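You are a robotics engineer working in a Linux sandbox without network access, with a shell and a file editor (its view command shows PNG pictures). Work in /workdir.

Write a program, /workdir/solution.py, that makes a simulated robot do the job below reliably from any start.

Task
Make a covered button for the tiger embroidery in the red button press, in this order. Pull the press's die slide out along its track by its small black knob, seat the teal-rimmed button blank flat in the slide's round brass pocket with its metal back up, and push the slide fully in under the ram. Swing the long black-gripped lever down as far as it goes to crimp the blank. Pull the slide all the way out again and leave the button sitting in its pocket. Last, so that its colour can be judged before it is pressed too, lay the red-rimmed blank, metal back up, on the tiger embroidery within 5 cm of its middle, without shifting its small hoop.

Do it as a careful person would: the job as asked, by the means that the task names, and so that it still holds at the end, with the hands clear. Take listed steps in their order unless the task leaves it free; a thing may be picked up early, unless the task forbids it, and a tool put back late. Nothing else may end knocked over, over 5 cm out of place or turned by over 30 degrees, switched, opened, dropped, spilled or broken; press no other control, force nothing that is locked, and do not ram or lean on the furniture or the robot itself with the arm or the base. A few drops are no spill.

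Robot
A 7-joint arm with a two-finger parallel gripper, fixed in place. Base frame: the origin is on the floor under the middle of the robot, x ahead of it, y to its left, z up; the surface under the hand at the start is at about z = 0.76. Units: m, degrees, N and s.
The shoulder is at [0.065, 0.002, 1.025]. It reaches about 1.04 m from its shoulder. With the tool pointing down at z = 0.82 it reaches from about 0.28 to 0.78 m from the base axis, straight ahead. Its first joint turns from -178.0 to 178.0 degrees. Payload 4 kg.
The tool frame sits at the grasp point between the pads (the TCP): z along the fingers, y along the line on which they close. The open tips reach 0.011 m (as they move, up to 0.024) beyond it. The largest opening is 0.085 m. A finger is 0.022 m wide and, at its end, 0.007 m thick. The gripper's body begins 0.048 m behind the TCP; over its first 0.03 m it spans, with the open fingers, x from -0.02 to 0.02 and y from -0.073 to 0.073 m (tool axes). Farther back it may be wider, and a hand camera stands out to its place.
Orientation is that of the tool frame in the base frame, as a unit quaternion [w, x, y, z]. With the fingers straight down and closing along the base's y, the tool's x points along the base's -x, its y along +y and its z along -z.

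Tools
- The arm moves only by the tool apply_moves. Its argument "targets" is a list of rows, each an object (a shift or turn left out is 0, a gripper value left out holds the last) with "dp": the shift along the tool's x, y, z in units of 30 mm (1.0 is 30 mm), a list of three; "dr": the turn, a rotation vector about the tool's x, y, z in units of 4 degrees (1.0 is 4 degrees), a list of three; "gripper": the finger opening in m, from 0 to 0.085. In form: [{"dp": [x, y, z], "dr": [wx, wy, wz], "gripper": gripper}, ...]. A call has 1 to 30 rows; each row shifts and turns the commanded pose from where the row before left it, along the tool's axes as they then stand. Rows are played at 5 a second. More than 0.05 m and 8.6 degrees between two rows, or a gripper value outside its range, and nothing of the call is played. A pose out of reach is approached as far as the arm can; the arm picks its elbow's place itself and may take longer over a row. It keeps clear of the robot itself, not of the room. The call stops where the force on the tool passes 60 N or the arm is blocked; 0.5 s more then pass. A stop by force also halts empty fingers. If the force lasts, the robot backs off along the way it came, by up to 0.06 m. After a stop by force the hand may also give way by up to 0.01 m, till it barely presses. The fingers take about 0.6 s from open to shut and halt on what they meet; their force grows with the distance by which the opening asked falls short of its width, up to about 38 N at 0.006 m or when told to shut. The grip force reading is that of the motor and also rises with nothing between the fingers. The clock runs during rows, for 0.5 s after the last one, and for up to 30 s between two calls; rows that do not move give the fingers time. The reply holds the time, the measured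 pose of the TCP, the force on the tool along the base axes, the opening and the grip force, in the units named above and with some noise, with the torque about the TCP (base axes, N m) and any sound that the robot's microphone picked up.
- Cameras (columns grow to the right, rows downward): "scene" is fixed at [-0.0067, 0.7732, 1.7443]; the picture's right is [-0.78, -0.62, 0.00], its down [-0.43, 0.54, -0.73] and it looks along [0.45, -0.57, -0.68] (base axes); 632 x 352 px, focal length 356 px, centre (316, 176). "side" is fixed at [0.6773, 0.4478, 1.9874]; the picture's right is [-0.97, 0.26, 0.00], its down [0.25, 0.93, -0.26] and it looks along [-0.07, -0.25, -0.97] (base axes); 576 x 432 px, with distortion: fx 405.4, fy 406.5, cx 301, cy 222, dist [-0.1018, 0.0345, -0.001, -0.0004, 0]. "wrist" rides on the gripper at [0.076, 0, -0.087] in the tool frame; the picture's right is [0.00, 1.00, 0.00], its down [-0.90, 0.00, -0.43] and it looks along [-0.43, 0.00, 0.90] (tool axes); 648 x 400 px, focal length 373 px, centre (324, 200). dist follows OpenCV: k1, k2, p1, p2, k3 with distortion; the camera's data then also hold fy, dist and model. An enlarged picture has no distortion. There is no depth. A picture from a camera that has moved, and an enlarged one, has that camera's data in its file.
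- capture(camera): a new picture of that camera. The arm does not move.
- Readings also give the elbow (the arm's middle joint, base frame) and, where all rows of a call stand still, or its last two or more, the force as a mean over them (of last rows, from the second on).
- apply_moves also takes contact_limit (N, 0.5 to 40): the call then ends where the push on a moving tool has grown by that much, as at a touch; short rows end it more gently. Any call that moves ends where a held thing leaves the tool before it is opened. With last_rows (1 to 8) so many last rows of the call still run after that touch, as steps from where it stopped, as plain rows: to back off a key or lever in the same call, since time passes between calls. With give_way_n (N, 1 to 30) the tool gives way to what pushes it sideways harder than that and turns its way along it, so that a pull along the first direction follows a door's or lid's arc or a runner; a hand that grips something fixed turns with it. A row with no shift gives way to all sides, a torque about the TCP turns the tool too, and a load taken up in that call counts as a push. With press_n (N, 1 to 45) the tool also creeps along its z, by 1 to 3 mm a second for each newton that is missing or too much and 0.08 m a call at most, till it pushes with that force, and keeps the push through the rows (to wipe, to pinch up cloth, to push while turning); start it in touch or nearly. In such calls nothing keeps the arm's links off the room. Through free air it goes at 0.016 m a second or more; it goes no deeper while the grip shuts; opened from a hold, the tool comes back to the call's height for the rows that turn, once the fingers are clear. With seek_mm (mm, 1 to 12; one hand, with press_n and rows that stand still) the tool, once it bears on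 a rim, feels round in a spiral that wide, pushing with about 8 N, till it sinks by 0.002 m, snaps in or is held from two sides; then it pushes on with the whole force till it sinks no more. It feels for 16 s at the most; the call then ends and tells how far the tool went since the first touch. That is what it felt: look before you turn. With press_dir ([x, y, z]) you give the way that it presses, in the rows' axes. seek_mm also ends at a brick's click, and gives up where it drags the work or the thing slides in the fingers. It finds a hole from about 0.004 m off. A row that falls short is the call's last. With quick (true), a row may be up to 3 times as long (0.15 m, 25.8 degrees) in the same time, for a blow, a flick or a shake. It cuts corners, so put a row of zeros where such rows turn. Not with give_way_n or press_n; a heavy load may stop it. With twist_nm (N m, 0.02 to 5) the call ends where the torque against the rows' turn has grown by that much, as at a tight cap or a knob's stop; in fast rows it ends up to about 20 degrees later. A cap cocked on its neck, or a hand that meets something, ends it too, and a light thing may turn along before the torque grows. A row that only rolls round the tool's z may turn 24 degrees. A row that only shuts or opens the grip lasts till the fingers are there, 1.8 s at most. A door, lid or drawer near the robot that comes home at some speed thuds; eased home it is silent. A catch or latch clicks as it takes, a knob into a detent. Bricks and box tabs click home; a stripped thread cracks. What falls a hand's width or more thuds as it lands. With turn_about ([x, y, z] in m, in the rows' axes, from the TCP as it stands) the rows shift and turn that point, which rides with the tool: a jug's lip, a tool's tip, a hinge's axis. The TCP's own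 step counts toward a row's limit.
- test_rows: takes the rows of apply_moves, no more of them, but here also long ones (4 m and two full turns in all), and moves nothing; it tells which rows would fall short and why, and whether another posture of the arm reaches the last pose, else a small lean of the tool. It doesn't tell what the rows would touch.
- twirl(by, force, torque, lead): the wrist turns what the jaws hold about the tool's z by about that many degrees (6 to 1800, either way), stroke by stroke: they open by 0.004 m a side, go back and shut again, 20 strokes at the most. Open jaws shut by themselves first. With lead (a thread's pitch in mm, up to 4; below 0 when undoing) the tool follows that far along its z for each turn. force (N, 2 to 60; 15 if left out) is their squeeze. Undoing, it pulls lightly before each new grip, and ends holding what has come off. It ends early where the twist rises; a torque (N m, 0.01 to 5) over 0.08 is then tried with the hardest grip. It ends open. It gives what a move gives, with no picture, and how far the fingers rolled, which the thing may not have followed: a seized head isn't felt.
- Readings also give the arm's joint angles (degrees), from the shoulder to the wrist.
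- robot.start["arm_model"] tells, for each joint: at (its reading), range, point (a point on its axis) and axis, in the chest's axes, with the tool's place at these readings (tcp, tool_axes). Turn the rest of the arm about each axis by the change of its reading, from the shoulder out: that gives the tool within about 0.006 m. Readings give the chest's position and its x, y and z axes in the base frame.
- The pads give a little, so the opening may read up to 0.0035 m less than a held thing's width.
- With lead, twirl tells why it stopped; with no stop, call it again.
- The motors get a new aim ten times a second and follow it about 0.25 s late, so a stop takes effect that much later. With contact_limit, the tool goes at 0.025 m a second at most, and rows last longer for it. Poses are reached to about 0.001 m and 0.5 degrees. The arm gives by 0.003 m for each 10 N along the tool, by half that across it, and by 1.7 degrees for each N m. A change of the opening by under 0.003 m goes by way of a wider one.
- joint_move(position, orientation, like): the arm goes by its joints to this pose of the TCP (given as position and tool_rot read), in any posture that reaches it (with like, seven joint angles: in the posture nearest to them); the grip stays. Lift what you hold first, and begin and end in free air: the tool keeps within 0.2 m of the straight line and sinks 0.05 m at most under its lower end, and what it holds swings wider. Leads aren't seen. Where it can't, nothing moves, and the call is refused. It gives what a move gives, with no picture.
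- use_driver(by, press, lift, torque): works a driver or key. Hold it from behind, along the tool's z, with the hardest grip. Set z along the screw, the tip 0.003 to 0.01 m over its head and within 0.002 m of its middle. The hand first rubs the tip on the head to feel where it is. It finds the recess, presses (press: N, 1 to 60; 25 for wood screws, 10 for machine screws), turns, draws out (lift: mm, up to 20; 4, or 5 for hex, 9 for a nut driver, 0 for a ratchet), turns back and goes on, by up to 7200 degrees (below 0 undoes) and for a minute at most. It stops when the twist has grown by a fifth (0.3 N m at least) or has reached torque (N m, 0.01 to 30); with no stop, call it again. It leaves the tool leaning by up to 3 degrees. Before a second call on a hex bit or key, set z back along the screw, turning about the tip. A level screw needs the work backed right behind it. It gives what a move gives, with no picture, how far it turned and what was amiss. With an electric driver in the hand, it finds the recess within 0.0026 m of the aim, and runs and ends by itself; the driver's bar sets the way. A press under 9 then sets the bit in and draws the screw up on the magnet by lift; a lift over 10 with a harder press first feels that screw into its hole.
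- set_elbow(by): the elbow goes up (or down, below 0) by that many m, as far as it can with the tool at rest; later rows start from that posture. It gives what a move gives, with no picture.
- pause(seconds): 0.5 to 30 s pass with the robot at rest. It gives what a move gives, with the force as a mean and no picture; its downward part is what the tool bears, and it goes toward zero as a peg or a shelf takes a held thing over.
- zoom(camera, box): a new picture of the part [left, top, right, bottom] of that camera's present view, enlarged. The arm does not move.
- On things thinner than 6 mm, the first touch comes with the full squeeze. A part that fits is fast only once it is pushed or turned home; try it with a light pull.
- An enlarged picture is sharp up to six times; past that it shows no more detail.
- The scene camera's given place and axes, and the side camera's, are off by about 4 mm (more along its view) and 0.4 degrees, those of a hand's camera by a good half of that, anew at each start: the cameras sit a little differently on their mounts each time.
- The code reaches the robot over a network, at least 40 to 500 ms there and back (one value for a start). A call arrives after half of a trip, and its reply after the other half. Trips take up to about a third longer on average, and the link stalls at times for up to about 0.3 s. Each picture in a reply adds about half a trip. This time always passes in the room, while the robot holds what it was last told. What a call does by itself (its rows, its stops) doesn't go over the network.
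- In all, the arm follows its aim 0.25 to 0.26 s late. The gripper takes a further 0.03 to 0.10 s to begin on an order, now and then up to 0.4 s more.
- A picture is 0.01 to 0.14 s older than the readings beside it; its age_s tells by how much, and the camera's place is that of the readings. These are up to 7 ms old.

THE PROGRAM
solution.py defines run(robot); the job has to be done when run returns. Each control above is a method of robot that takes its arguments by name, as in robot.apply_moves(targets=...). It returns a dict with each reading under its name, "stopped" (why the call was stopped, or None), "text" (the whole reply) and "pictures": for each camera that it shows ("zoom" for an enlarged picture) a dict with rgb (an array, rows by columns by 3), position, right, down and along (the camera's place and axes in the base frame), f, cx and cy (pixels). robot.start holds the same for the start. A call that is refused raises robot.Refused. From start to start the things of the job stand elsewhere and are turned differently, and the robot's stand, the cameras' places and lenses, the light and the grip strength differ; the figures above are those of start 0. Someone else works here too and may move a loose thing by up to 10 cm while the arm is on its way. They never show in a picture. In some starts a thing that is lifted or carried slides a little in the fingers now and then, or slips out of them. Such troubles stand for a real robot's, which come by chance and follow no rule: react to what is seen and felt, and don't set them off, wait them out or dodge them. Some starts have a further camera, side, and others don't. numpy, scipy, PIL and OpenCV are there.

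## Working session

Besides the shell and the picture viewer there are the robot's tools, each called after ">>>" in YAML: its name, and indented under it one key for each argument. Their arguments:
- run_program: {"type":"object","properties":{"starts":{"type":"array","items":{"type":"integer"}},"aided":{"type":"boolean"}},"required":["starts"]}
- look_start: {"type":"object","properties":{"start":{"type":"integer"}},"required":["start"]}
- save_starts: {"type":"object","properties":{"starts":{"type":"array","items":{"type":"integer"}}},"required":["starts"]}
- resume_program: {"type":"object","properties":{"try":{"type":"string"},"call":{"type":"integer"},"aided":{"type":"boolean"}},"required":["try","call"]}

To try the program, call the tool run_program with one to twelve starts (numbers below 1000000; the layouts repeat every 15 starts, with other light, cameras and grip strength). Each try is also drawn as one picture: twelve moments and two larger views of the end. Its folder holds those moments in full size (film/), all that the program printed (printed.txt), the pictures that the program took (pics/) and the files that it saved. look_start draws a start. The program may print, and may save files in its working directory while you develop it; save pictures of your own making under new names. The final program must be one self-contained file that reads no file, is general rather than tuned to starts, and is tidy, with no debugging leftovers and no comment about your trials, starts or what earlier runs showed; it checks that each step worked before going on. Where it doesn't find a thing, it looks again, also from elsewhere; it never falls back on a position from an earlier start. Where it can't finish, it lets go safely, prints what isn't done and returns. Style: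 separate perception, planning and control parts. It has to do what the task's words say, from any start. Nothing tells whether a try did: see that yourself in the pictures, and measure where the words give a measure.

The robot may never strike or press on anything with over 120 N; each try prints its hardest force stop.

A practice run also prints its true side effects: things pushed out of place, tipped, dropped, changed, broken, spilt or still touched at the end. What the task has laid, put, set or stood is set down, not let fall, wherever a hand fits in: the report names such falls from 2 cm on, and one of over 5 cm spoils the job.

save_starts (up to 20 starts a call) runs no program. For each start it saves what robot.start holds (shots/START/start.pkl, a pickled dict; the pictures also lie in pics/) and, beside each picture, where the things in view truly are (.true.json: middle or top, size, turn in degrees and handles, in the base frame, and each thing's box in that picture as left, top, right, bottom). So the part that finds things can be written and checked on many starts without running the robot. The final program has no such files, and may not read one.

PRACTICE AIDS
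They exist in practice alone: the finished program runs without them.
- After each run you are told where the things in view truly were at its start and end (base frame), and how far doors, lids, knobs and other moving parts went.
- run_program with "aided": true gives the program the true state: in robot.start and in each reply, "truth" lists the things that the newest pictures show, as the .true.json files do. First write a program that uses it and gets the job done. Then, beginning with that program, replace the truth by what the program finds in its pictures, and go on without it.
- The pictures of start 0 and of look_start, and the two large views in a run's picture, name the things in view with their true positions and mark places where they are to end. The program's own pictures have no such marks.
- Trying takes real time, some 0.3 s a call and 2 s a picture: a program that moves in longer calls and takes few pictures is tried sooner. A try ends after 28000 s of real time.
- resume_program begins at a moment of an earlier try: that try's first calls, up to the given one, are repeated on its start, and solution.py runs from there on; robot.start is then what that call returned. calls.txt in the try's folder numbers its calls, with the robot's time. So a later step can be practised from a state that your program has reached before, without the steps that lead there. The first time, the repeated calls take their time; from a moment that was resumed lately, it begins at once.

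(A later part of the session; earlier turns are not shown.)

>>> run_program:
  starts: [75,76,77,84,86,88,80,82]
  aided: true

```text
start 75: the program ran to its end; ended at 264 s after 140 calls; force stops 0; side effects: none; picture: runs/031_start75/film.png
truly, at the start (base frame, m): die slide middle [0.849, 0.01, 0.78], slid to 0.0 (shut 0.0, open 0.08); button blank middle [0.306, 0.126, 0.767], turned 133.0 degrees; press die top [0.86, 0.01, 0.784], turned -90.0 degrees; press lever middle [0.887, -0.024, 0.984], turned to -0.0 degrees (shut 0.0, open 90.0); button blank middle [0.365, 0.408, 0.767], turned 71.0 degrees; tiger embroidery hoop middle [0.613, 0.565, 0.767], turned 10.0 degrees
truly, at the end (base frame, m): die slide middle [0.769, 0.01, 0.78], slid to 0.08 (shut 0.0, open 0.08); button blank middle [0.779, 0.011, 0.793], turned -22.0 degrees; press die top [0.78, 0.01, 0.784], turned -90.0 degrees; press lever middle [0.887, -0.024, 0.984], turned to -0.0 degrees (shut 0.0, open 90.0); button blank middle [0.632, 0.555, 0.779], turned -82.0 degrees; tiger embroidery hoop middle [0.613, 0.565, 0.767], turned 10.0 degrees; parked thread middle [0.584, 0.54, 0.776]; parked thread middle [0.582, 0.535, 0.773]; parked thread middle [0.573, 0.537, 0.773]; parked thread middle [0.57, 0.539, 0.773]; parked thread middle [0.569, 0.553, 0.772]; linen cloth middle [0.586, 0.532, 0.764]; parked thread middle [0.667, 0.537, 0.772]; parked thread middle [0.669, 0.539, 0.772]; parked thread middle [0.669, 0.541, 0.772]; parked thread middle [0.6, 0.606, 0.772]
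truly, parts that move: die slide slides from 0 (shut) to 80 (open) mm: 0 at the start, 0 to 80 on the way, 80 at the end; press lever turns from 0 (shut) to 90 (open) degrees: -0 at the start, -0 to 84.6 on the way, -0 at the end; winder chuck turns from 0 (shut) to 360 (open) degrees: 0 at the start, 0 to 0 on the way, 0 at the end; winder crank turns from 0 (shut) to 360 (open) degrees: 0 at the start, 0 to 0 on the way, 0 at the end; press ram slides from -1 (shut) to 31 (open) mm: 0 at the start, 0 to 28.2 on the way, 0 at the end; bobbin box lid turns from 0 (shut) to 100 (open) degrees: -0 at the start, -0 to -0 on the way, -0 at the end; practice hoop screw turns from -360 (shut) to 0 (open) degrees: 0 at the start, 0 to 0 on the way, 0 at the end; needle tin lid turns from 0 (shut) to 120 (open) degrees: -0 at the start, -0 to -0 on the way, -0 at the end

start 76: the program ran to its end; ended at 302 s after 179 calls; force stops 0; side effects: none; picture: runs/031_start76/film.png
truly, at the start (base frame, m): die slide middle [0.799, -0.19, 0.78], slid to 0.0 (shut 0.0, open 0.08); button blank middle [0.354, -0.164, 0.767], turned -90.0 degrees; press die top [0.81, -0.19, 0.784], turned -90.0 degrees; press lever middle [0.837, -0.224, 0.984], turned to -0.0 degrees (shut 0.0, open 90.0); button blank middle [0.394, 0.126, 0.767], turned -161.0 degrees; tiger embroidery hoop middle [0.614, 0.551, 0.767], turned -90.0 degrees; floss cone middle [0.515, -0.02, 0.824], turned -90.0 degrees; winder chuck middle [0.515, -0.13, 0.806], turned to 0.0 degrees (shut 0.0, open 360.0); winder crank middle [0.484, -0.23, 0.823], turned to 0.0 degrees (shut 0.0, open 360.0)
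truly, at the end (base frame, m): die slide middle [0.719, -0.19, 0.78], slid to 0.08 (shut 0.0, open 0.08); button blank middle [0.728, -0.19, 0.793], turned 47.0 degrees; press die top [0.73, -0.19, 0.784], turned -90.0 degrees; press lever middle [0.837, -0.224, 0.984], turned to -0.0 degrees (shut 0.0, open 90.0); button blank middle [0.605, 0.533, 0.779], turned -53.0 degrees; tiger embroidery hoop middle [0.614, 0.551, 0.767], turned -90.0 degrees; parked thread middle [0.579, 0.5, 0.772]; parked thread middle [0.577, 0.503, 0.772]; parked thread middle [0.581, 0.5, 0.772]; parked thread middle [0.644, 0.517, 0.77]; parked thread middle [0.645, 0.531, 0.772]; parked thread middle [0.656, 0.509, 0.769]; parked thread middle [0.594, 0.584, 0.776]; parked thread middle [0.554, 0.568, 0.771]; parked thread middle [0.589, 0.587, 0.773]; parked thread middle [0.657, 0.558, 0.772]
truly, parts that move: die slide slides from 0 (shut) to 80 (open) mm: 0 at the start, 0 to 80 on the way, 80 at the end; press lever turns from 0 (shut) to 90 (open) degrees: -0 at the start, -0 to 84.5 on the way, -0 at the end; winder chuck turns from 0 (shut) to 360 (open) degrees: 0 at the start, 0 to 0 on the way, 0 at the end; winder crank turns from 0 (shut) to 360 (open) degrees: 0 at the start, 0 to 0 on the way, 0 at the end; practice hoop screw turns from -360 (shut) to 0 (open) degrees: 0 at the start, 0 to 0 on the way, 0 at the end; press ram slides from -1 (shut) to 31 (open) mm: 0 at the start, 0 to 28.1 on the way, 0 at the end; bobbin box lid turns from 0 (shut) to 100 (open) degrees: -0 at the start, -0 to -0 on the way, -0 at the end
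Setback (seat the teal blank in the pocket): the arm was stopped (stopped in row 15: the held thing left the tool; the commanded pose is now the measured one).

start 77: the program ran to its end; ended at 280 s after 147 calls; force stops 0; side effects: none; picture: runs/031_start77/film.png
truly, at the start (base frame, m): die slide middle [0.849, 0.01, 0.78], slid to 0.0 (shut 0.0, open 0.08); button blank middle [0.338, 0.043, 0.767], turned -32.0 degrees; press die top [0.86, 0.01, 0.784], turned -90.0 degrees; press lever middle [0.887, -0.024, 0.984], turned to -0.0 degrees (shut 0.0, open 90.0); button blank middle [0.342, 0.348, 0.767], turned 8.0 degrees; tiger embroidery hoop middle [0.563, 0.591, 0.767], turned 91.0 degrees; winder crank middle [0.534, -0.03, 0.823], turned to 0.0 degrees (shut 0.0, open 360.0); winder chuck middle [0.565, 0.07, 0.806], turned to 0.0 degrees (shut 0.0, open 360.0)
truly, at the end (base frame, m): die slide middle [0.769, 0.01, 0.78], slid to 0.0799 (shut 0.0, open 0.08); button blank middle [0.779, 0.011, 0.793], turned -168.0 degrees; press die top [0.78, 0.01, 0.784], turned -90.0 degrees; press lever middle [0.887, -0.024, 0.984], turned to -0.0 degrees (shut 0.0, open 90.0); button blank middle [0.573, 0.608, 0.779], turned -143.0 degrees; tiger embroidery hoop middle [0.563, 0.591, 0.767], turned 91.0 degrees; parked thread middle [0.568, 0.546, 0.772]; parked thread middle [0.582, 0.545, 0.773]; parked thread middle [0.585, 0.547, 0.773]; parked thread middle [0.588, 0.556, 0.773]; parked thread middle [0.521, 0.582, 0.773]; parked thread middle [0.52, 0.581, 0.772]; hoop thumb screw middle [0.506, 0.566, 0.769], turned to -0.0 degrees (shut -360.0, open 360.0); linen cloth middle [0.591, 0.559, 0.764]; parked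 thread middle [0.531, 0.611, 0.772]; parked thread middle [0.623, 0.576, 0.771]
truly, parts that move: die slide slides from 0 (shut) to 80 (open) mm: 0 at the start, 0 to 80 on the way, 79.9 at the end; press lever turns from 0 (shut) to 90 (open) degrees: -0 at the start, -0 to 84.5 on the way, -0 at the end; winder crank turns from 0 (shut) to 360 (open) degrees: 0 at the start, 0 to 0 on the way, 0 at the end; winder chuck turns from 0 (shut) to 360 (open) degrees: 0 at the start, 0 to 0 on the way, 0 at the end; press ram slides from -1 (shut) to 31 (open) mm: 0 at the start, 0 to 28.1 on the way, 0 at the end; bobbin box lid turns from 0 (shut) to 100 (open) degrees: -0 at the start, -0 to -0 on the way, -0 at the end; hoop thumb screw turns from -360 (shut) to 360 (open) degrees: -0 at the start, -0 to -0 on the way, -0 at the end

start 84: the program ran to its end; ended at 269 s after 150 calls; force stops 0; side effects: none; picture: runs/031_start84/film.png
truly, at the start (base frame, m): die slide middle [0.849, 0.01, 0.78], slid to 0.0 (shut 0.0, open 0.08); button blank middle [0.473, 0.033, 0.767], turned -132.0 degrees; press die top [0.86, 0.01, 0.784], turned -90.0 degrees; press lever middle [0.887, -0.024, 0.984], turned to -0.0 degrees (shut 0.0, open 90.0); button blank middle [0.421, 0.3, 0.767], turned -4.0 degrees; tiger embroidery hoop middle [0.651, 0.576, 0.767], turned -37.0 degrees; winder crank middle [0.534, -0.03, 0.823], turned to 0.0 degrees (shut 0.0, open 360.0); winder chuck middle [0.565, 0.07, 0.806], turned to 0.0 degrees (shut 0.0, open 360.0); floss cone middle [0.565, 0.18, 0.824], turned -90.0 degrees
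truly, at the end (base frame, m): die slide middle [0.77, 0.01, 0.78], slid to 0.0796 (shut 0.0, open 0.08); button blank middle [0.78, 0.01, 0.793], turned -107.0 degrees; press die top [0.78, 0.01, 0.784], turned -90.0 degrees; press lever middle [0.887, -0.024, 0.984], turned to -0.0 degrees (shut 0.0, open 90.0); button blank middle [0.656, 0.551, 0.779], turned -66.0 degrees; tiger embroidery hoop middle [0.651, 0.576, 0.767], turned -37.0 degrees; parked thread middle [0.668, 0.518, 0.772]; parked thread middle [0.602, 0.538, 0.771]; parked thread middle [0.671, 0.518, 0.772]; parked thread middle [0.672, 0.519, 0.772]; parked thread middle [0.613, 0.58, 0.776]; parked thread middle [0.608, 0.577, 0.773]; parked thread middle [0.603, 0.586, 0.773]; parked thread middle [0.603, 0.589, 0.773]; linen cloth middle [0.609, 0.573, 0.764]; parked thread middle [0.612, 0.599, 0.772]
truly, parts that move: die slide slides from 0 (shut) to 80 (open) mm: 0 at the start, 0 to 80 on the way, 79.6 at the end; press lever turns from 0 (shut) to 90 (open) degrees: -0 at the start, -0 to 84.5 on the way, -0 at the end; winder crank turns from 0 (shut) to 360 (open) degrees: 0 at the start, 0 to 0 on the way, 0 at the end; winder chuck turns from 0 (shut) to 360 (open) degrees: 0 at the start, 0 to 0 on the way, 0 at the end; press ram slides from -1 (shut) to 31 (open) mm: 0 at the start, 0 to 28.2 on the way, 0 at the end; bobbin box lid turns from 0 (shut) to 100 (open) degrees: -0 at the start, -0 to -0 on the way, -0 at the end; hoop thumb screw turns from -360 (shut) to 360 (open) degrees: 0 at the start, 0 to 0 on the way, 0 at the end; needle tin lid turns from 0 (shut) to 120 (open) degrees: -0 at the start, -0 to -0 on the way, -0 at the end

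start 86: the program ran to its end; ended at 326 s after 164 calls; force stops 0; side effects: none; picture: runs/031_start86/film.png
truly, at the start (base frame, m): die slide middle [0.799, -0.19, 0.78], slid to 0.0 (shut 0.0, open 0.08); button blank middle [0.361, -0.117, 0.767], turned -6.0 degrees; press die top [0.81, -0.19, 0.784], turned -90.0 degrees; press lever middle [0.837, -0.224, 0.984], turned to -0.0 degrees (shut 0.0, open 90.0); button blank middle [0.307, 0.118, 0.767], turned -28.0 degrees; tiger embroidery hoop middle [0.614, 0.551, 0.767], turned -90.0 degrees; floss cone middle [0.515, -0.02, 0.824], turned -90.0 degrees; winder chuck middle [0.515, -0.13, 0.806], turned to 0.0 degrees (shut 0.0, open 360.0)
truly, at the end (base frame, m): die slide middle [0.719, -0.19, 0.78], slid to 0.08 (shut 0.0, open 0.08); button blank middle [0.731, -0.19, 0.793], turned -172.0 degrees; press die top [0.73, -0.19, 0.784], turned -90.0 degrees; press lever middle [0.837, -0.224, 0.984], turned to -0.0 degrees (shut 0.0, open 90.0); button blank middle [0.599, 0.531, 0.779], turned -105.0 degrees; tiger embroidery hoop middle [0.614, 0.551, 0.767], turned -90.0 degrees; parked thread middle [0.579, 0.5, 0.772]; parked thread middle [0.577, 0.503, 0.772]; parked thread middle [0.581, 0.5, 0.772]; parked thread middle [0.645, 0.531, 0.772]; parked thread middle [0.644, 0.517, 0.77]; parked thread middle [0.656, 0.509, 0.769]; parked thread middle [0.594, 0.584, 0.776]; parked thread middle [0.657, 0.558, 0.772]; parked thread middle [0.657, 0.558, 0.771]; parked thread middle [0.554, 0.568, 0.771]
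truly, parts that move: die slide slides from 0 (shut) to 80 (open) mm: 0 at the start, 0 to 80 on the way, 80 at the end; press lever turns from 0 (shut) to 90 (open) degrees: -0 at the start, -0 to 84.5 on the way, -0 at the end; winder chuck turns from 0 (shut) to 360 (open) degrees: 0 at the start, 0 to 0 on the way, 0 at the end; winder crank turns from 0 (shut) to 360 (open) degrees: 0 at the start, 0 to 0 on the way, 0 at the end; practice hoop screw turns from -360 (shut) to 0 (open) degrees: 0 at the start, 0 to 0 on the way, 0 at the end; press ram slides from -1 (shut) to 31 (open) mm: 0 at the start, 0 to 28.2 on the way, 0 at the end; bobbin box lid turns from 0 (shut) to 100 (open) degrees: -0 at the start, -0 to -0 on the way, -0 at the end; hoop thumb screw turns from -360 (shut) to 360 (open) degrees: -0 at the start, -0 to -0 on the way, -0 at the end
Setback (seat the teal blank in the pocket): the arm was stopped (stopped in row 13: the held thing left the tool; the commanded pose is now the measured one).

start 88: the program ran to its end; ended at 279 s after 150 calls; force stops 0; side effects: none; picture: runs/031_start88/film.png
truly, at the start (base frame, m): die slide middle [0.849, 0.01, 0.78], slid to 0.0 (shut 0.0, open 0.08); button blank middle [0.36, 0.03, 0.767], turned -46.0 degrees; press die top [0.86, 0.01, 0.784], turned -90.0 degrees; press lever middle [0.887, -0.024, 0.984], turned to -0.0 degrees (shut 0.0, open 90.0); button blank middle [0.369, 0.284, 0.767], turned -68.0 degrees; tiger embroidery hoop middle [0.529, 0.604, 0.767], turned -170.0 degrees
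truly, at the end (base frame, m): die slide middle [0.769, 0.01, 0.78], slid to 0.0799 (shut 0.0, open 0.08); button blank middle [0.779, 0.01, 0.793], turned 148.0 degrees; press die top [0.78, 0.01, 0.784], turned -90.0 degrees; press lever middle [0.887, -0.024, 0.984], turned to -0.0 degrees (shut 0.0, open 90.0); button blank middle [0.508, 0.615, 0.779], turned 145.0 degrees; tiger embroidery hoop middle [0.529, 0.604, 0.767], turned -170.0 degrees; parked thread middle [0.545, 0.563, 0.774]; parked thread middle [0.514, 0.569, 0.772]; parked thread middle [0.544, 0.563, 0.773]; parked thread middle [0.501, 0.567, 0.77]; parked thread middle [0.495, 0.555, 0.769]; hoop thumb screw middle [0.563, 0.552, 0.769], turned to -0.0 degrees (shut -360.0, open 360.0); parked thread middle [0.558, 0.63, 0.776]; parked thread middle [0.573, 0.617, 0.772]; parked thread middle [0.473, 0.629, 0.772]; parked thread middle [0.473, 0.627, 0.772]
truly, parts that move: die slide slides from 0 (shut) to 80 (open) mm: 0 at the start, 0 to 80 on the way, 79.9 at the end; press lever turns from 0 (shut) to 90 (open) degrees: -0 at the start, -0 to 84.6 on the way, -0 at the end; winder chuck turns from 0 (shut) to 360 (open) degrees: 0 at the start, 0 to 0 on the way, 0 at the end; winder crank turns from 0 (shut) to 360 (open) degrees: 0 at the start, 0 to 0 on the way, 0 at the end; press ram slides from -1 (shut) to 31 (open) mm: 0 at the start, 0 to 28.2 on the way, 0 at the end; bobbin box lid turns from 0 (shut) to 100 (open) degrees: -0 at the start, -0 to -0 on the way, -0 at the end; hoop thumb screw turns from -360 (shut) to 360 (open) degrees: -0 at the start, -0 to -0 on the way, -0 at the end

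start 80: the program ran to its end; ended at 262 s after 155 calls; force stops 0; side effects: none; picture: runs/031_start80/film.png
truly, at the start (base frame, m): die slide middle [0.849, 0.01, 0.78], slid to 0.0 (shut 0.0, open 0.08); button blank middle [0.507, 0.059, 0.767], turned 66.0 degrees; press die top [0.86, 0.01, 0.784], turned -90.0 degrees; press lever middle [0.887, -0.024, 0.984], turned to -0.0 degrees (shut 0.0, open 90.0); button blank middle [0.357, 0.324, 0.767], turned -7.0 degrees; tiger embroidery hoop middle [0.528, 0.566, 0.767], turned -16.0 degrees; floss cone middle [0.565, 0.18, 0.824], turned -90.0 degrees
truly, at the end (base frame, m): die slide middle [0.769, 0.01, 0.78], slid to 0.08 (shut 0.0, open 0.08); button blank middle [0.779, 0.01, 0.793], turned 65.0 degrees; press die top [0.78, 0.01, 0.784], turned -90.0 degrees; press lever middle [0.887, -0.024, 0.984], turned to -0.0 degrees (shut 0.0, open 90.0); button blank middle [0.542, 0.548, 0.779], turned -154.0 degrees; tiger embroidery hoop middle [0.528, 0.566, 0.767], turned -16.0 degrees; parked thread middle [0.49, 0.556, 0.776]; parked thread middle [0.495, 0.513, 0.771]; parked thread middle [0.487, 0.552, 0.773]; parked thread middle [0.564, 0.518, 0.772]; parked thread middle [0.567, 0.519, 0.772]; parked thread middle [0.568, 0.52, 0.772]; parked thread middle [0.479, 0.558, 0.773]; parked thread middle [0.478, 0.561, 0.773]; parked thread middle [0.483, 0.575, 0.772]; linen cloth middle [0.489, 0.548, 0.764]
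truly, parts that move: die slide slides from 0 (shut) to 80 (open) mm: 0 at the start, 0 to 80 on the way, 80 at the end; press lever turns from 0 (shut) to 90 (open) degrees: -0 at the start, -0 to 84.6 on the way, -0 at the end; winder chuck turns from 0 (shut) to 360 (open) degrees: 0 at the start, 0 to 0 on the way, 0 at the end; winder crank turns from 0 (shut) to 360 (open) degrees: 0 at the start, 0 to 0 on the way, 0 at the end; press ram slides from -1 (shut) to 31 (open) mm: 0 at the start, 0 to 28.2 on the way, 0 at the end; bobbin box lid turns from 0 (shut) to 100 (open) degrees: -0 at the start, -0 to -0 on the way, -0 at the end

start 82: the program ran to its end; ended at 243 s after 148 calls; force stops 0; side effects: none; picture: runs/031_start82/film.png
truly, at the start (base frame, m): die slide middle [0.502, -0.699, 0.78], slid to 0.0 (shut 0.0, open 0.08); button blank middle [0.212, -0.226, 0.767], turned -99.0 degrees; press die top [0.509, -0.707, 0.784], turned -135.0 degrees; press lever middle [0.504, -0.75, 0.984], turned to -0.0 degrees (shut 0.0, open 90.0); button blank middle [0.421, -0.052, 0.767], turned 124.0 degrees; tiger embroidery hoop middle [0.689, -0.114, 0.767], turned 173.0 degrees; floss cone middle [0.421, -0.378, 0.824], turned -135.0 degrees; winder chuck middle [0.343, -0.456, 0.806], turned to 0.0 degrees (shut 0.0, open 360.0); winder crank middle [0.25, -0.505, 0.823], turned to 0.0 degrees (shut 0.0, open 360.0)
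truly, at the end (base frame, m): die slide middle [0.445, -0.643, 0.78], slid to 0.08 (shut 0.0, open 0.08); button blank middle [0.452, -0.65, 0.793], turned 115.0 degrees; press die top [0.453, -0.65, 0.784], turned -135.0 degrees; press lever middle [0.504, -0.75, 0.984], turned to -0.0 degrees (shut 0.0, open 90.0); button blank middle [0.671, -0.102, 0.779], turned -29.0 degrees; tiger embroidery hoop middle [0.689, -0.114, 0.767], turned 173.0 degrees; parked thread middle [0.664, -0.142, 0.772]; parked thread middle [0.651, -0.139, 0.77]; parked thread middle [0.642, -0.15, 0.769]; parked thread middle [0.692, -0.158, 0.772]; parked thread middle [0.643, -0.074, 0.772]; parked thread middle [0.643, -0.075, 0.772]; parked thread middle [0.646, -0.072, 0.772]; parked thread middle [0.694, -0.158, 0.772]; parked thread middle [0.725, -0.098, 0.776]; hoop thumb screw middle [0.707, -0.174, 0.769], turned to 0.0 degrees (shut -360.0, open 360.0)
truly, parts that move: die slide slides from 0 (shut) to 80 (open) mm: 0 at the start, 0 to 80 on the way, 80 at the end; press lever turns from 0 (shut) to 90 (open) degrees: -0 at the start, -0 to 84.5 on the way, -0 at the end; winder chuck turns from 0 (shut) to 360 (open) degrees: 0 at the start, 0 to 0 on the way, 0 at the end; winder crank turns from 0 (shut) to 360 (open) degrees: 0 at the start, 0 to 0 on the way, 0 at the end; press ram slides from -1 (shut) to 31 (open) mm: 0 at the start, 0 to 28.1 on the way, 0 at the end; hoop thumb screw turns from -360 (shut) to 360 (open) degrees: 0 at the start, 0 to 0 on the way, 0 at the end
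```

```bash
cd /workdir; for s in 76 86; do echo == $s; grep -B12 -A32 "Setback" runs/031_start$s/log.txt | cut -c1-210; done
```

```text
== 76
 41  84.5 apply_m {'n': 1} [ 354.8 -166.3  801.1] F [0.1, -0.1, 0.1] o 0.0395 0.2 
 42  85.3 apply_m {'n': 1} [ 354.5 -166.2  799.8] F [-0.7, -0.3, -1.5] o 0.0395 0.0 
 43  86.9 apply_m {'contact_limit': 3, 'n': 5} [ 353.8 -165.5  785.4] F [-0.2, 0.1, 0.3] o 0.0395 0.2 
 44  87.7 apply_m {'n': 1} [ 353.5 -166.4  786.7] F [-0.7, -0.1, 0.9] o 0.0395 0.0 
 45  88.5 apply_m {'n': 1} [ 353.5 -166.3  786.5] F [0.3, -0.5, 0.3] o 0.0395 0.0 
 46  89.6 apply_m {'n': 1, 'g': 0.0} [ 353.5 -166.4  786.7] F [-0.4, -0.1, 1.4] o 0.0292 24.1 
 47  89.6 zoom {'box': [226, 201, 417, 319]} [ 353.5 -166.4  786.7] F [-0.4, -0.1, 1.4] o 0.0292 24.1 
      truth but [353, -165, 767] t1; but [394, 126, 767]; tig [614, 551, 767]; but [695, -40, 767];
       find_blank teal Blank[ 351.4 -162.5  767.2] tilt 0.6
 48  91.4 apply_m {'n': 5} [ 355.6 -167.7  831.3] F [0.2, -0.2, 0.4] o 0.0292 25.3 
       route ('cost 0.00', None, 'option', [0], 'heading 0') 0.0s q [-24.4  32.   18.3 113.  -21.8  52.1 -13.1]
 49  94.9 apply_m {'n': 20} [ 539.9 -179.6  936.2] F [1.1, 0.3, 0.0] o 0.0 19.8 stopped in row 15: the held thing left the tool; the commanded pose is now the measured one ('heard', 'thud')
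>> Setback (seat the teal blank in the pocket): the arm was stopped (stopped in row 15: the held thing left the tool; the commanded pose is now the measured one).
 50  96.0 apply_m {'n': 1, 'g': 0.04} [ 539.8 -181.1  935.8] F [0.1, -0.4, 0.0] o 0.0401 0.1 
 51  97.6 apply_m {'n': 5} [ 530.  -189.9  984.5] F [0.7, 0.4, 0.7] o 0.0401 0.2 
       berth_at Berth[ 729.9 -190.4  785.1] 0 5
 52  98.8 apply_m {'n': 1, 'g': 0.085} [ 530.1 -189.9  984.7] F [-0.1, -0.2, 0.1] o 0.0853 0.1 
       route ('cost 0.00', None, 'option', [0], 'heading 112') 0.0s q [ -9.   28.   33.8  87.3 -32.4  69.3 -87.9]
 53 103.0 apply_m {'n': 18} [ 527.8 -149.8  998.5] F [0.1, 0.1, 0.4] o 0.0853 0.0 
 54 103.0 capture {} [ 527.8 -149.8  998.5] F [0.1, 0.1, 0.4] o 0.0853 0.0 
      truth but [492, 99, 778]; but [394, 126, 767]; tig [614, 551, 767]; but [695, -40, 767];
       spot_blanks teal []
 55 103.0 zoom {'box': [254, 155, 392, 240]} [ 527.8 -149.8  998.5] F [0.1, 0.1, 0.4] o 0.0853 0.0 
      truth but [492, 99, 778]; but [394, 126, 767]; tig [614, 551, 767]; but [695, -40, 767];
       find_blank teal None
       spot_faces teal []
       route ('cost 0.00', None, 'option', [0], 'heading 112') 0.0s q [ 19.   20.7  31.   98.6  14.6  50.9 -67. ]
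 56 106.2 apply_m {'n': 10} [ 527.9 -152.1 1169.5] F [0.0, -0.6, 0.1] o 0.0853 0.1 
 57 106.2 capture {} [ 527.9 -152.1 1169.5] F [0.0, -0.6, 0.1] o 0.0853 0.1 
      truth but [492, 99, 778]; but [394, 126, 767]; tig [614, 551, 767];
       spot_blanks teal []
       spot_faces teal []
       route ('cost 0.00', None, 'option', [0], 'heading 120') 0.0s q [ 18.   15.2  31.   73.2  13.7  79.7 -58.2]
 58 111.3 apply_m {'n': 18} [ 226.  -389.5 1317.7] F [0.5, -0.3, -0.3] o 0.0853 0.0 
 59 111.3 capture {} [ 226.  -389.5 1317.7] F [0.5, -0.3, -0.3] o 0.0853 0.0 
      truth but [492, 99, 778]; but [394, 126, 767]; tig [614, 551, 767];
       spot_blanks teal []
       spot_faces teal []
       route ('cost 0.00', None, 'option', [0], 'heading 160') 0.0s q [ 10.1 -14.7  56.6  70.9  17.9  83.4  -7.2]
 60 115.6 apply_m {'n': 10} [ 423.6 -153.8 1317.6] F [-0.1, 0.0, -0.2] o 0.0853 0.0 
 61 115.6 capture {} [ 423.6 -153.8 1317.6] F [-0.1, 0.0, -0.2] o 0.0853 0.0 
      truth but [492, 99, 778]; but [394, 126, 767]; tig [614, 551, 767];
       spot_blanks teal []
       spot_faces teal []
       route ('cost 0.00', None, 'option', [0], 'heading -160') 0.0s q [ 21.6 -11.5  32.7  73.6  10.5  82.7  -5.8]
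== 86
 41  92.2 apply_m {'n': 1} [ 361.8 -119.1  799.8] F [0.1, 0.3, -0.6] o 0.0403 0.0 
 42  93.3 apply_m {'n': 1} [ 360.4 -118.7  798.8] F [0.3, 0.3, 1.2] o 0.0403 0.2 
 43  95.2 apply_m {'contact_limit': 3, 'n': 5} [ 361.2 -119.9  787.1] F [0.4, 0.0, 0.3] o 0.0403 0.1 
 44  96.4 apply_m {'n': 1} [ 361.3 -119.9  787.4] F [0.1, 0.2, 0.6] o 0.0403 0.0 
 45  97.5 apply_m {'n': 1} [ 361.1 -119.9  786.2] F [0.6, 0.5, 1.5] o 0.0403 0.0 
 46  98.8 apply_m {'n': 1, 'g': 0.0} [ 361.1 -119.8  786.5] F [-0.6, 0.3, 1.0] o 0.0289 32.8 
 47  98.8 zoom {'box': [229, 201, 420, 319]} [ 361.1 -119.8  786.5] F [-0.6, 0.3, 1.0] o 0.0289 32.8 
      truth but [361, -117, 767]; but [307, 118, 767]; tig [614, 551, 767]; but [695, -40, 767];
       find_blank teal Blank[ 360.4 -115.7  767.8] tilt 1.2
 48 101.5 apply_m {'n': 5} [ 361.  -119.4  832.2] F [0.5, -0.1, -0.6] o 0.0289 32.6 
       route ('cost 0.00', None, 'option', [0], 'heading -0') 0.0s q [  4.   36.2  52.9 121.1 -45.6  58.4  -6.9]
 49 105.0 apply_m {'n': 20} [ 511.5 -154.6  934.1] F [0.2, -0.3, 0.3] o 0.0 22.2 stopped in row 13: the held thing left the tool; the commanded pose is now the measured one ('heard', 'thud')
>> Setback (seat the teal blank in the pocket): the arm was stopped (stopped in row 13: the held thing left the tool; the commanded pose is now the measured one).
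 50 106.5 apply_m {'n': 1, 'g': 0.04} [ 511.6 -154.5  934.3] F [0.0, 0.4, -0.2] o 0.0401 0.1 
 51 108.5 apply_m {'n': 5} [ 504.  -164.8  982.8] F [-0.6, -0.5, -0.4] o 0.0401 0.1 
       berth_at Berth[ 730.1 -190.3  785.3] -0 5
 52 110.0 apply_m {'n': 1, 'g': 0.085} [ 504.  -164.7  982.7] F [0.0, -0.3, 0.2] o 0.0855 0.1 
       route ('cost 0.00', None, 'option', [0], 'heading 113') 0.0s q [ 12.   34.9  68.5  93.5 -47.8  80.1 -69.3]
 53 114.5 apply_m {'n': 18} [ 497.5 -125.   999.1] F [-0.6, 0.2, 0.4] o 0.0855 0.1 
 54 114.5 capture {} [ 497.5 -125.   999.1] F [-0.6, 0.2, 0.4] o 0.0855 0.1 
      truth but [381, -229, 767]; but [307, 118, 767]; tig [614, 551, 767]; but [695, -40, 767];
       spot_blanks teal [[ 382.4 -229.3  769. ]]
 55 114.5 zoom {'box': [413, 133, 555, 221]} [ 497.5 -125.   999.1] F [-0.6, 0.2, 0.4] o 0.0855 0.1 
      truth but [381, -229, 767]; but [307, 118, 767]; tig [614, 551, 767]; but [695, -40, 767];
       find_blank teal Blank[ 380.  -230.8  765.3] tilt 0.6
       grounded Blank[ 381.4 -230.   769. ] tilt 0.0
       route ('cost 0.00', None, 'option', [0], 'heading 99') 0.0s q [ 51.5  28.8  75.8 105.4 -11.6  49.3 -42.7]
 56 119.1 apply_m {'n': 10} [ 377.  -198.8  999.5] F [-0.2, -0.4, -0.4] o 0.0855 0.1 
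 57 119.1 capture {} [ 377.  -198.8  999.5] F [-0.2, -0.4, -0.4] o 0.0855 0.1 
      truth but [381, -229, 767]; but [307, 118, 767]; tig [614, 551, 767]; but [695, -40, 767];
       spot_blanks teal [[ 381.6 -230.7  769. ]]
 58 119.1 zoom {'box': [254, 153, 395, 240]} [ 377.  -198.8  999.5] F [-0.2, -0.4, -0.4] o 0.0855 0.1 
      truth but [381, -229, 767]; but [307, 118, 767]; tig [614, 551, 767]; but [695, -40, 767];
       find_blank teal Blank[ 381.4 -230.2  765.9] tilt 7.9
       grounded Blank[ 381.4 -230.2  769. ] tilt 0.0
 59 122.2 apply_m {'n': 1, 'g': 0.04} [ 377.2 -198.8  999.6] F [-0.4, -0.1, -0.5] o 0.0407 0.0 
       costs -180:9.0 -165:9.0 -150:8.2 -135:6.0 -119:3.0 -105:2.4 -89:1.3 -75:1.0 -59:0.8 -45:0.6 -30:0.8 -15:0.9 0:1.3 15:3.0 30:4.4 45:4.1 59:4.7 75:3.8 90:3.0 105:3.0 120:3.3 135:4.0 150:4.7 165:6.9
       route ('cost 0.00', None, 'option', [27], 'heading -45') 0.0s q [ 58.6  22.5  94.2 118.2  -4.9  46.1 -46.1]
 60 129.1 apply_m {'n': 28} [ 381.  -230.5  829.8] F [0.2, -0.8, -0.1] o 0.0407 0.1 
 61 129.1 zoom {'box': [211, 107, 441, 249]} [ 381.  -230.5  829.8] F [0.2, -0.8, -0.1] o 0.0407 0.1 
      truth but [381, -229, 767]; but [307, 118, 767]; tig [614, 551, 767]; but [695, -40, 767];
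       find_blank teal Blank[ 381.4 -228.8  769.6] tilt 0.7
       grounded Blank[ 381.7 -229.2  769. ] tilt 0.0
 62 130.9 apply_m {'n': 1, 'g': 0.04} [ 381.3 -230.2  830.1] F [-0.2, 0.3, 0.0] o 0.0407 0.1 
 63 133.3 apply_m {'contact_limit': 4, 'n': 7} [ 379.8 -227.   799.5] F [-0.6, -0.4, 0.8] o 0.0407 0.0 
```

```bash
cd /workdir && sed -n '/ 61 115.6 capture/,/Done: seat/p' runs/031_start76/log.txt | grep -v "spot_faces teal \[\]" | cut -c1-190 | head -70; grep -c BARRED runs/031*/log.txt
```

```text
 61 115.6 capture {} [ 423.6 -153.8 1317.6] F [-0.1, 0.0, -0.2] o 0.0853 0.0 
      truth but [492, 99, 778]; but [394, 126, 767]; tig [614, 551, 767];
       spot_blanks teal []
       route ('cost 0.00', None, 'option', [0], 'heading -160') 0.0s q [ 21.6 -11.5  32.7  73.6  10.5  82.7  -5.8]
 62 119.6 apply_m {'n': 10} [ 423.9  154.2 1318.1] F [0.3, -1.3, 0.3] o 0.0853 0.0 
 63 119.6 capture {} [ 423.9  154.2 1318.1] F [0.3, -1.3, 0.3] o 0.0853 0.0 
      truth but [492, 99, 778]; but [394, 126, 767]; tig [614, 551, 767];
       spot_blanks teal [[494.7  98.2 769. ]]
 64 119.6 zoom {'box': [312, 200, 420, 266]} [ 423.9  154.2 1318.1] F [0.3, -1.3, 0.3] o 0.0853 0.0 
      truth but [492, 99, 778]; but [394, 126, 767]; tig [614, 551, 767];
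       find_blank teal Blank[494.5  98.8 775.6] tilt 3.8
       grounded Blank[495.   98.2 769. ] tilt 0.0
       route ('cost 0.00', None, 'option', [0], 'heading 141') 0.0s q [36.4 -8.4  8.5 72.9  5.6 82.2 -6.8]
 65 124.8 apply_m {'n': 18} [468.7 116.8 999.6] F [0.2, -0.1, 0.6] o 0.0853 0.1 
 66 124.8 capture {} [468.7 116.8 999.6] F [0.2, -0.1, 0.6] o 0.0853 0.1 
      truth but [492, 99, 778]; but [394, 126, 767]; tig [614, 551, 767]; but [695, -40, 767];
       spot_blanks teal [[492.7  98.1 769. ]]
 67 124.8 zoom {'box': [252, 155, 393, 242]} [468.7 116.8 999.6] F [0.2, -0.1, 0.6] o 0.0853 0.1 
      truth but [492, 99, 778]; but [394, 126, 767]; tig [614, 551, 767]; but [695, -40, 767];
       find_blank teal Blank[492.7  97.9 777. ] tilt 5.7
       grounded Blank[492.7  97.9 769. ] tilt 0.0
 68 126.5 apply_m {'n': 1, 'g': 0.04} [468.7 116.8 999.9] F [1.1, 0.1, 0.0] o 0.0396 0.1 
       costs -180:5.6 -165:8.5 -150:12.3 -135:11.3 -119:11.1 -105:13.5 -89:9.5 -75:6.6 -59:5.7 -45:5.6 -30:4.7 -15:4.2 0:5.3 15:7.9 30:11.7 45:8.7 59:13.3 75:12.2 90:10.6 105:8.9 120:8.4 135
       route ('cost 0.00', None, 'option', [70], 'heading 170') 0.0s q [ 32.6  12.6  -0.5 107.1  29.8  55.7 -87.9]
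 69 129.8 apply_m {'n': 12} [494.9  96.9 830.5] F [0.4, -0.3, 0.3] o 0.0396 0.1 
 70 129.8 zoom {'box': [208, 111, 435, 251]} [494.9  96.9 830.5] F [0.4, -0.3, 0.3] o 0.0396 0.1 
      truth but [492, 99, 778]; but [394, 126, 767]; tig [614, 551, 767]; but [695, -40, 767];
       find_blank teal Blank[489.8  98.8 777.3] tilt 0.6
       grounded Blank[489.8  98.8 777.3] tilt 0.6
 71 130.8 apply_m {'n': 1, 'g': 0.04} [494.8  97.  831.1] F [-0.3, -0.6, 0.2] o 0.0396 0.0 
 72 132.5 apply_m {'contact_limit': 4, 'n': 5} [491.6  99.6 810.6] F [-0.1, -0.7, -1.4] o 0.0396 0.1 
 73 133.3 apply_m {'n': 1} [491.4  99.3 811.5] F [-0.8, 0.2, -0.3] o 0.0396 0.0 
 74 134.1 apply_m {'n': 1} [491.3  98.3 811.4] F [0.0, -0.1, 0.5] o 0.0396 0.0 
 75 135.6 apply_m {'contact_limit': 3, 'n': 5} [492.   98.5 796.6] F [0.4, -0.3, -0.2] o 0.0396 0.1 
 76 136.6 apply_m {'n': 1, 'g': 0.0} [492.   98.5 796.6] F [0.5, 0.8, -0.7] o 0.0287 24.5 
 77 136.6 zoom {'box': [229, 198, 419, 315]} [492.   98.5 796.6] F [0.5, 0.8, -0.7] o 0.0287 24.5 
      truth but [492, 98, 778]; but [394, 126, 767]; tig [614, 551, 767]; but [695, -40, 767];
       find_blank teal Blank[490.2  98.3 777.8] tilt 1.0
 78 138.2 apply_m {'n': 4} [494.9  97.1 831.4] F [0.1, 0.0, 0.5] o 0.0287 25.7 
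       route ('cost 0.00', None, 'option', [0], 'heading 0') 0.0s q [  2.9  43.  -10.7  88.2   2.4  63.4 -23. ]
 79 144.9 apply_m {'n': 30} [ 623.9 -146.   938.9] F [-0.7, -1.4, -0.3] o 0.0287 25.4 
 80 146.7 apply_m {'n': 6} [ 647.5 -190.2  939.6] F [0.2, 0.4, 0.1] o 0.0287 24.9 
 81 148.8 apply_m {'n': 8} [ 728.8 -191.5  859.3] F [0.6, 0.5, 0.3] o 0.0287 25.2 
 82 148.8 capture {} [ 728.8 -191.5  859.3] F [0.6, 0.5, 0.3] o 0.0287 25.2 
      truth but [729, -191, 840] t1; but [394, 126, 767]; tig [614, 551, 767]; but [695, -40, 767];
       fit_press [Press[ 810.  -190.4  760.1] 0.14, [-1.5 -0.7  1.7] [ 1. 15. -5.]]
       slide_travel 0.0806
 83 148.8 zoom {'box': [218, 191, 432, 323]} [ 728.8 -191.5  859.3] F [0.6, 0.5, 0.3] o 0.0287 25.2 
      truth but [728, -191, 840] t1; but [394, 126, 767]; tig [614, 551, 767]; but [695, -40, 767];
       find_blank teal Blank[ 729.9 -191.7  840.5] tilt 1.6
       held [ 2.8  0.5 19.2] [-27.2  -0.1 -96.2] -> [ 4.1 -0.2 18.4] [-24.5  -0.2 -97. ]
 84 150.7 apply_m {'contact_limit': 4, 'n': 5} [ 728.2 -190.6  837.2] F [0.1, 0.0, -0.9] o 0.0287 24.9 
 85 150.7 zoom {'box': [215, 189, 431, 322]} [ 728.2 -190.6  837.2] F [0.1, 0.0, -0.9] o 0.0287 24.9 
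      truth but [727, -191, 818] t1; but [394, 126, 767]; tig [614, 551, 767]; but [695, -40, 767];
       find_blank teal Blank[ 727.9 -191.6  818.9] tilt 0.7
       held [ 4.1 -0.2 18.4] [-24.5  -0.2 -97. ] -> [ 4.4 -0.9 18.3] [-24.5  -0.2 -97. ]
 86 152.1 apply_m {'contact_limit': 4, 'n': 3} [ 728.9 -189.3  823. ] F [0.0, -0.4, 0.8] o 0.0287 24.8 
 87 152.1 zoom {'box': [213, 188, 429, 321]} [ 728.9 -189.3  823. ] F [0.0, -0.4, 0.8] o 0.0287 24.8 
      truth but [728, -189, 804] t1; but [394, 126, 767]; tig [614, 551, 767]; but [695, -40, 767];
       find_blank teal Blank[ 730.  -189.6  804.2] tilt 0.8
       held [ 4.4 -0.9 18.3] [-24.5  -0.2 -97. ] -> [ 3.5 -0.5 18.5] [-24.5  -0.2 -97. ]
 88 153.0 apply_m {'n': 1} [ 728.8 -190.2  823.7] F [0.1, -0.1, 0.2] o 0.0287 24.8 
 89 153.8 apply_m {'n': 1} [ 728.8 -190.   823.6] F [0.0, 0.1, -0.8] o 0.0287 24.8 
 90 154.6 apply_m {'n': 1} [ 728.8 -189.9  822.3] F [-0.1, -0.4, 0.2] o 0.0287 24.9 
 91 157.5 apply_m {'contact_limit': 2.5, 'n': 10} [ 728.9 -190.   815.2] F [-0.4, -0.4, 1.4] o 0.0287 24.8 stopped in row 10: TOUCH's line, as far al
 92 158.4 apply_m {'n': 1, 'g': 0.04} [ 728.9 -189.9  815.1] F [0.5, 0.3, 0.0] o 0.04 0.0 
 93 160.0 apply_m {'n': 5} [ 729.5 -188.8  860.3] F [0.1, 0.9, -0.8] o 0.04 0.0 
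 94 160.0 zoom {'box': [216, 109, 421, 235]} [ 729.5 -188.8  860.3] F [0.1, 0.9, -0.8] o 0.04 0.0 
      truth but [728, -190, 793]; but [394, 126, 767]; tig [614, 551, 767]; but [695, -40, 767];
       find_blank teal Blank[ 727.7 -190.7  794.9] tilt 0.6
runs/031_start75/log.txt:0
runs/031_start76/log.txt:0
runs/031_start77/log.txt:0
runs/031_start80/log.txt:0
runs/031_start82/log.txt:0
runs/031_start84/log.txt:0
runs/031_start86/log.txt:0
runs/031_start88/log.txt:0
```

View /workdir/runs/031_start76/film.png

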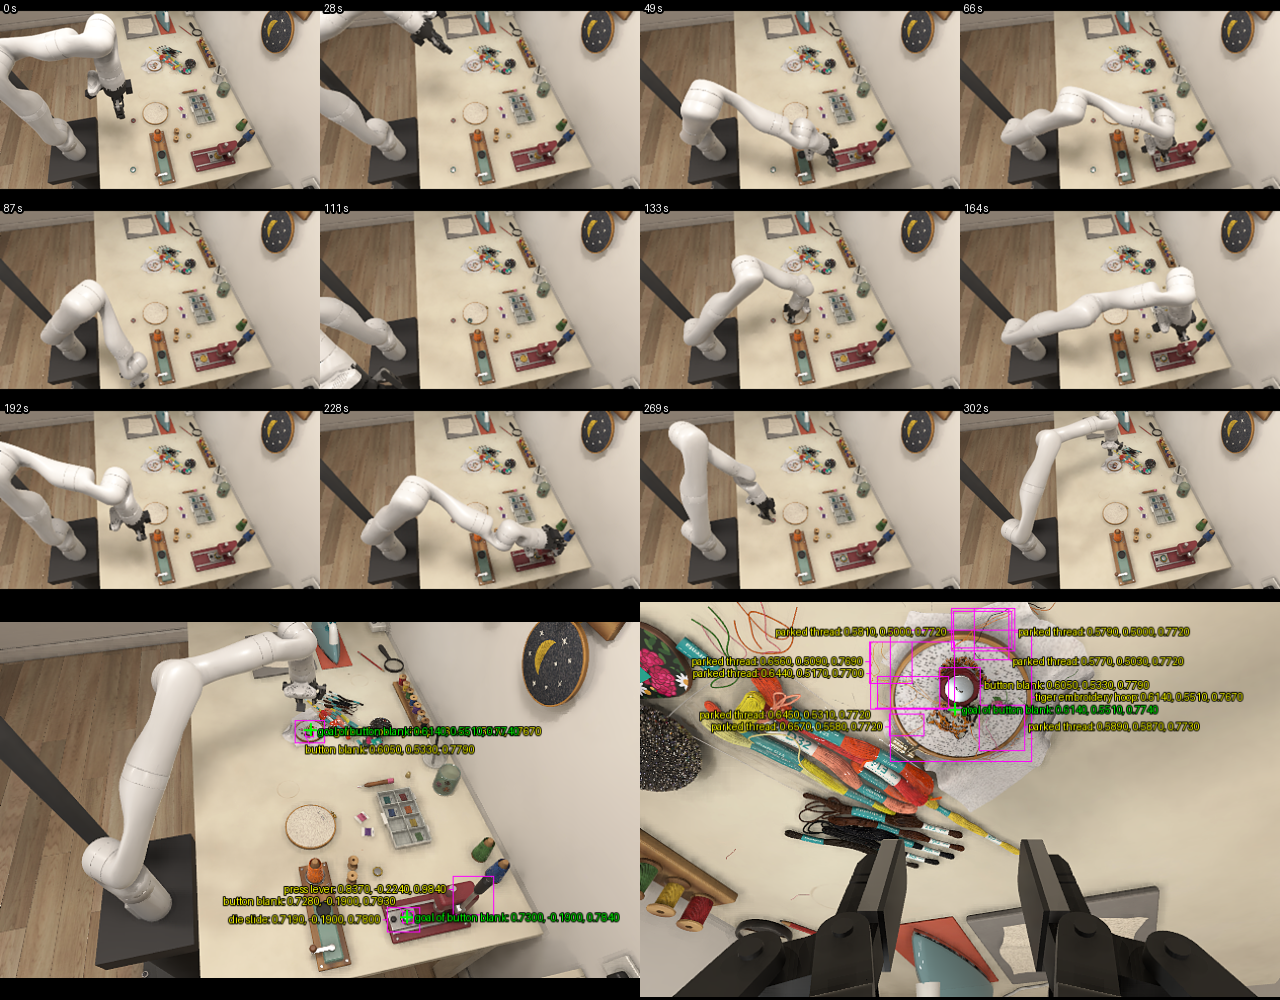

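```bash
cd /workdir && for f in $(grep -l "held thing left\|has slipped" runs/0*/log.txt); do echo == $f; grep -m1 -B3 -A14 "held thing left\|has slipped" $f | grep "apply_m\|truth" | cut -c1-150 | awk 'NR<=3 || /truth/' | head -4; done
```

```text
== runs/011_start0/log.txt
      truth [('die slide', 0.08, [0.769, 0.01, 0.78], None), ('button bl', None, [0.779, 0.01, 0.793], 0), ('button bl', None, [0.599, 0.531, 0.901], 
135 242.3 apply_m {'n': 5} [591.1 512.  966.3] F [-1.2, 0.1, 0.2] o 0.0288 38.1 
136 243.2 apply_m {'n': 1} [591.  512.4 966.1] F [-0.4, -0.4, 0.3] o 0.0288 37.9 
      truth [('die slide', 0.08, [0.769, 0.01, 0.78], None), ('button bl', None, [0.779, 0.01, 0.793], 0), ('button bl', None, [0.605, 0.531, 0.9], 1)
== runs/014_start31/log.txt
 87 157.8 apply_m {'n': 1} [ 660.5 -224.1  911.4] F [-3.5, 1.2, 21.5] o 0.0235 25.3 
 88 158.7 apply_m {'n': 1} [ 660.7 -223.9  906.7] F [-1.5, 2.8, 20.7] o 0.0235 25.7 
 89 159.6 apply_m {'n': 1} [ 660.7 -224.4  901.3] F [-1.8, 1.8, 21.1] o 0.0229 26.2 
== runs/014_start32/log.txt
 90 167.9 apply_m {'n': 1} [711.2 -24.1 916.7] F [-3.3, -5.0, 26.8] o 0.0234 34.6 
 91 168.8 apply_m {'n': 1} [711.6 -23.9 907.6] F [0.0, -5.2, 22.4] o 0.023 34.7 
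 92 169.8 apply_m {'n': 1} [712.1 -24.1 904.3] F [-3.4, -4.7, 25.6] o 0.023 34.7 
== runs/014_start33/log.txt
 91 157.5 apply_m {'n': 1} [ 344.6 -661.4  909.5] F [-2.4, 1.5, 24.8] o 0.0237 29.2 
 92 158.4 apply_m {'n': 1} [ 344.7 -661.5  903.6] F [-2.6, 0.8, 23.3] o 0.0233 29.6 
 93 159.3 apply_m {'n': 1} [ 344.2 -655.7  865.3] F [0.1, 0.9, -5.5] o 0.0 19.3 
== runs/014_start34/log.txt
 86 169.5 apply_m {'n': 1} [ 659.5 -174.2  913.3] F [-1.0, -1.7, 14.3] o 0.0238 19.8 
 87 170.5 apply_m {'n': 1} [ 659.4 -174.1  908.5] F [-0.8, -1.8, 14.1] o 0.0238 19.5 
 88 171.5 apply_m {'n': 1} [ 659.1 -174.2  902.7] F [0.9, -2.2, 14.3] o 0.0233 19.8 
== runs/017_start34/log.txt
      truth [('die slide', 0.08, [0.719, -0.14, 0.78], None), ('button bl', None, [0.73, -0.14, 0.793], 0), ('button bl', None, [0.537, 0.434, 0.824],
126 245.0 apply_m {'n': 7} [532.9 420.7 928.8] F [-1.1, -0.2, -0.5] o 0.0288 19.8 
127 251.6 apply_m {'n': 28} [369.3 260.6 831.6] F [0.1, 0.8, -0.9] o 0.0288 20.0 
      truth [('die slide', 0.08, [0.719, -0.14, 0.78], None), ('button bl', None, [0.73, -0.14, 0.793], 0), ('button bl', None, [0.368, 0.259, 0.767],
== runs/019_start47/log.txt
 47  82.7 apply_m {'n': 5} [338.6  40.1 831.3] F [0.3, -0.2, -1.1] o 0.0289 40.4 
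 48  87.9 apply_m {'n': 30} [502.5  26.3 936.7] F [0.2, -0.4, -0.3] o 0.0 27.7 stopped in row 23: the held thing left the tool; the commanded pose is 
 49  89.2 apply_m {'n': 1, 'g': 0.04} [502.6  26.3 936.3] F [1.0, 0.1, -0.2] o 0.0399 0.0  ('heard', 'thud')
      truth [('die slide', 0.08, [0.769, 0.01, 0.78], None), ('button bl', None, [0.43, 0.066, 0.767], 0), ('button bl', None, [0.342, 0.348, 0.767], 
== runs/019_start52/log.txt
139 217.4 apply_m {'n': 5} [423.9 -52.5 830.3] F [-0.2, 0.0, -0.1] o 0.0 15.9 
140 218.1 apply_m {'n': 28} [425.  -52.3 831.8] F [1.0, -1.2, 1.1] o 0.0 16.3 stopped in row 1: the held thing left the tool; the commanded pose is no
141 219.3 apply_m {'n': 1, 'g': 0.04} [424.1 -52.6 830.8] F [-0.3, -0.8, 0.0] o 0.0398 0.0 
      truth [('die slide', 0.08, [0.445, -0.643, 0.78], None), ('button bl', None, [0.452, -0.649, 0.793], 0), ('button bl', None, [0.426, -0.055, 0.7
== runs/027_start48/log.txt
  6 252.1 apply_m {'n': 1} [ 358.3 -187.5  786.1] F [-0.3, -0.2, -0.5] o 0.0401 0.1 
  7 253.0 apply_m {'n': 1} [ 359.1 -187.1  786.2] F [-0.6, -0.8, -0.3] o 0.0401 0.1 
  8 254.2 apply_m {'n': 1, 'g': 0} [ 359.  -187.2  786.2] F [-0.7, 0.0, -0.7] o 0.0287 23.2 
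== runs/031_start76/log.txt
 48  91.4 apply_m {'n': 5} [ 355.6 -167.7  831.3] F [0.2, -0.2, 0.4] o 0.0292 25.3 
 49  94.9 apply_m {'n': 20} [ 539.9 -179.6  936.2] F [1.1, 0.3, 0.0] o 0.0 19.8 stopped in row 15: the held thing left the tool; the commanded pose is
 50  96.0 apply_m {'n': 1, 'g': 0.04} [ 539.8 -181.1  935.8] F [0.1, -0.4, 0.0] o 0.0401 0.1 
      truth but [492, 99, 778]; but [394, 126, 767]; tig [614, 551, 767]; but [695, -40, 767];
== runs/031_start86/log.txt
 48 101.5 apply_m {'n': 5} [ 361.  -119.4  832.2] F [0.5, -0.1, -0.6] o 0.0289 32.6 
 49 105.0 apply_m {'n': 20} [ 511.5 -154.6  934.1] F [0.2, -0.3, 0.3] o 0.0 22.2 stopped in row 13: the held thing left the tool; the commanded pose i
 50 106.5 apply_m {'n': 1, 'g': 0.04} [ 511.6 -154.5  934.3] F [0.0, 0.4, -0.2] o 0.0401 0.1 
      truth but [381, -229, 767]; but [307, 118, 767]; tig [614, 551, 767]; but [695, -40, 767];
```

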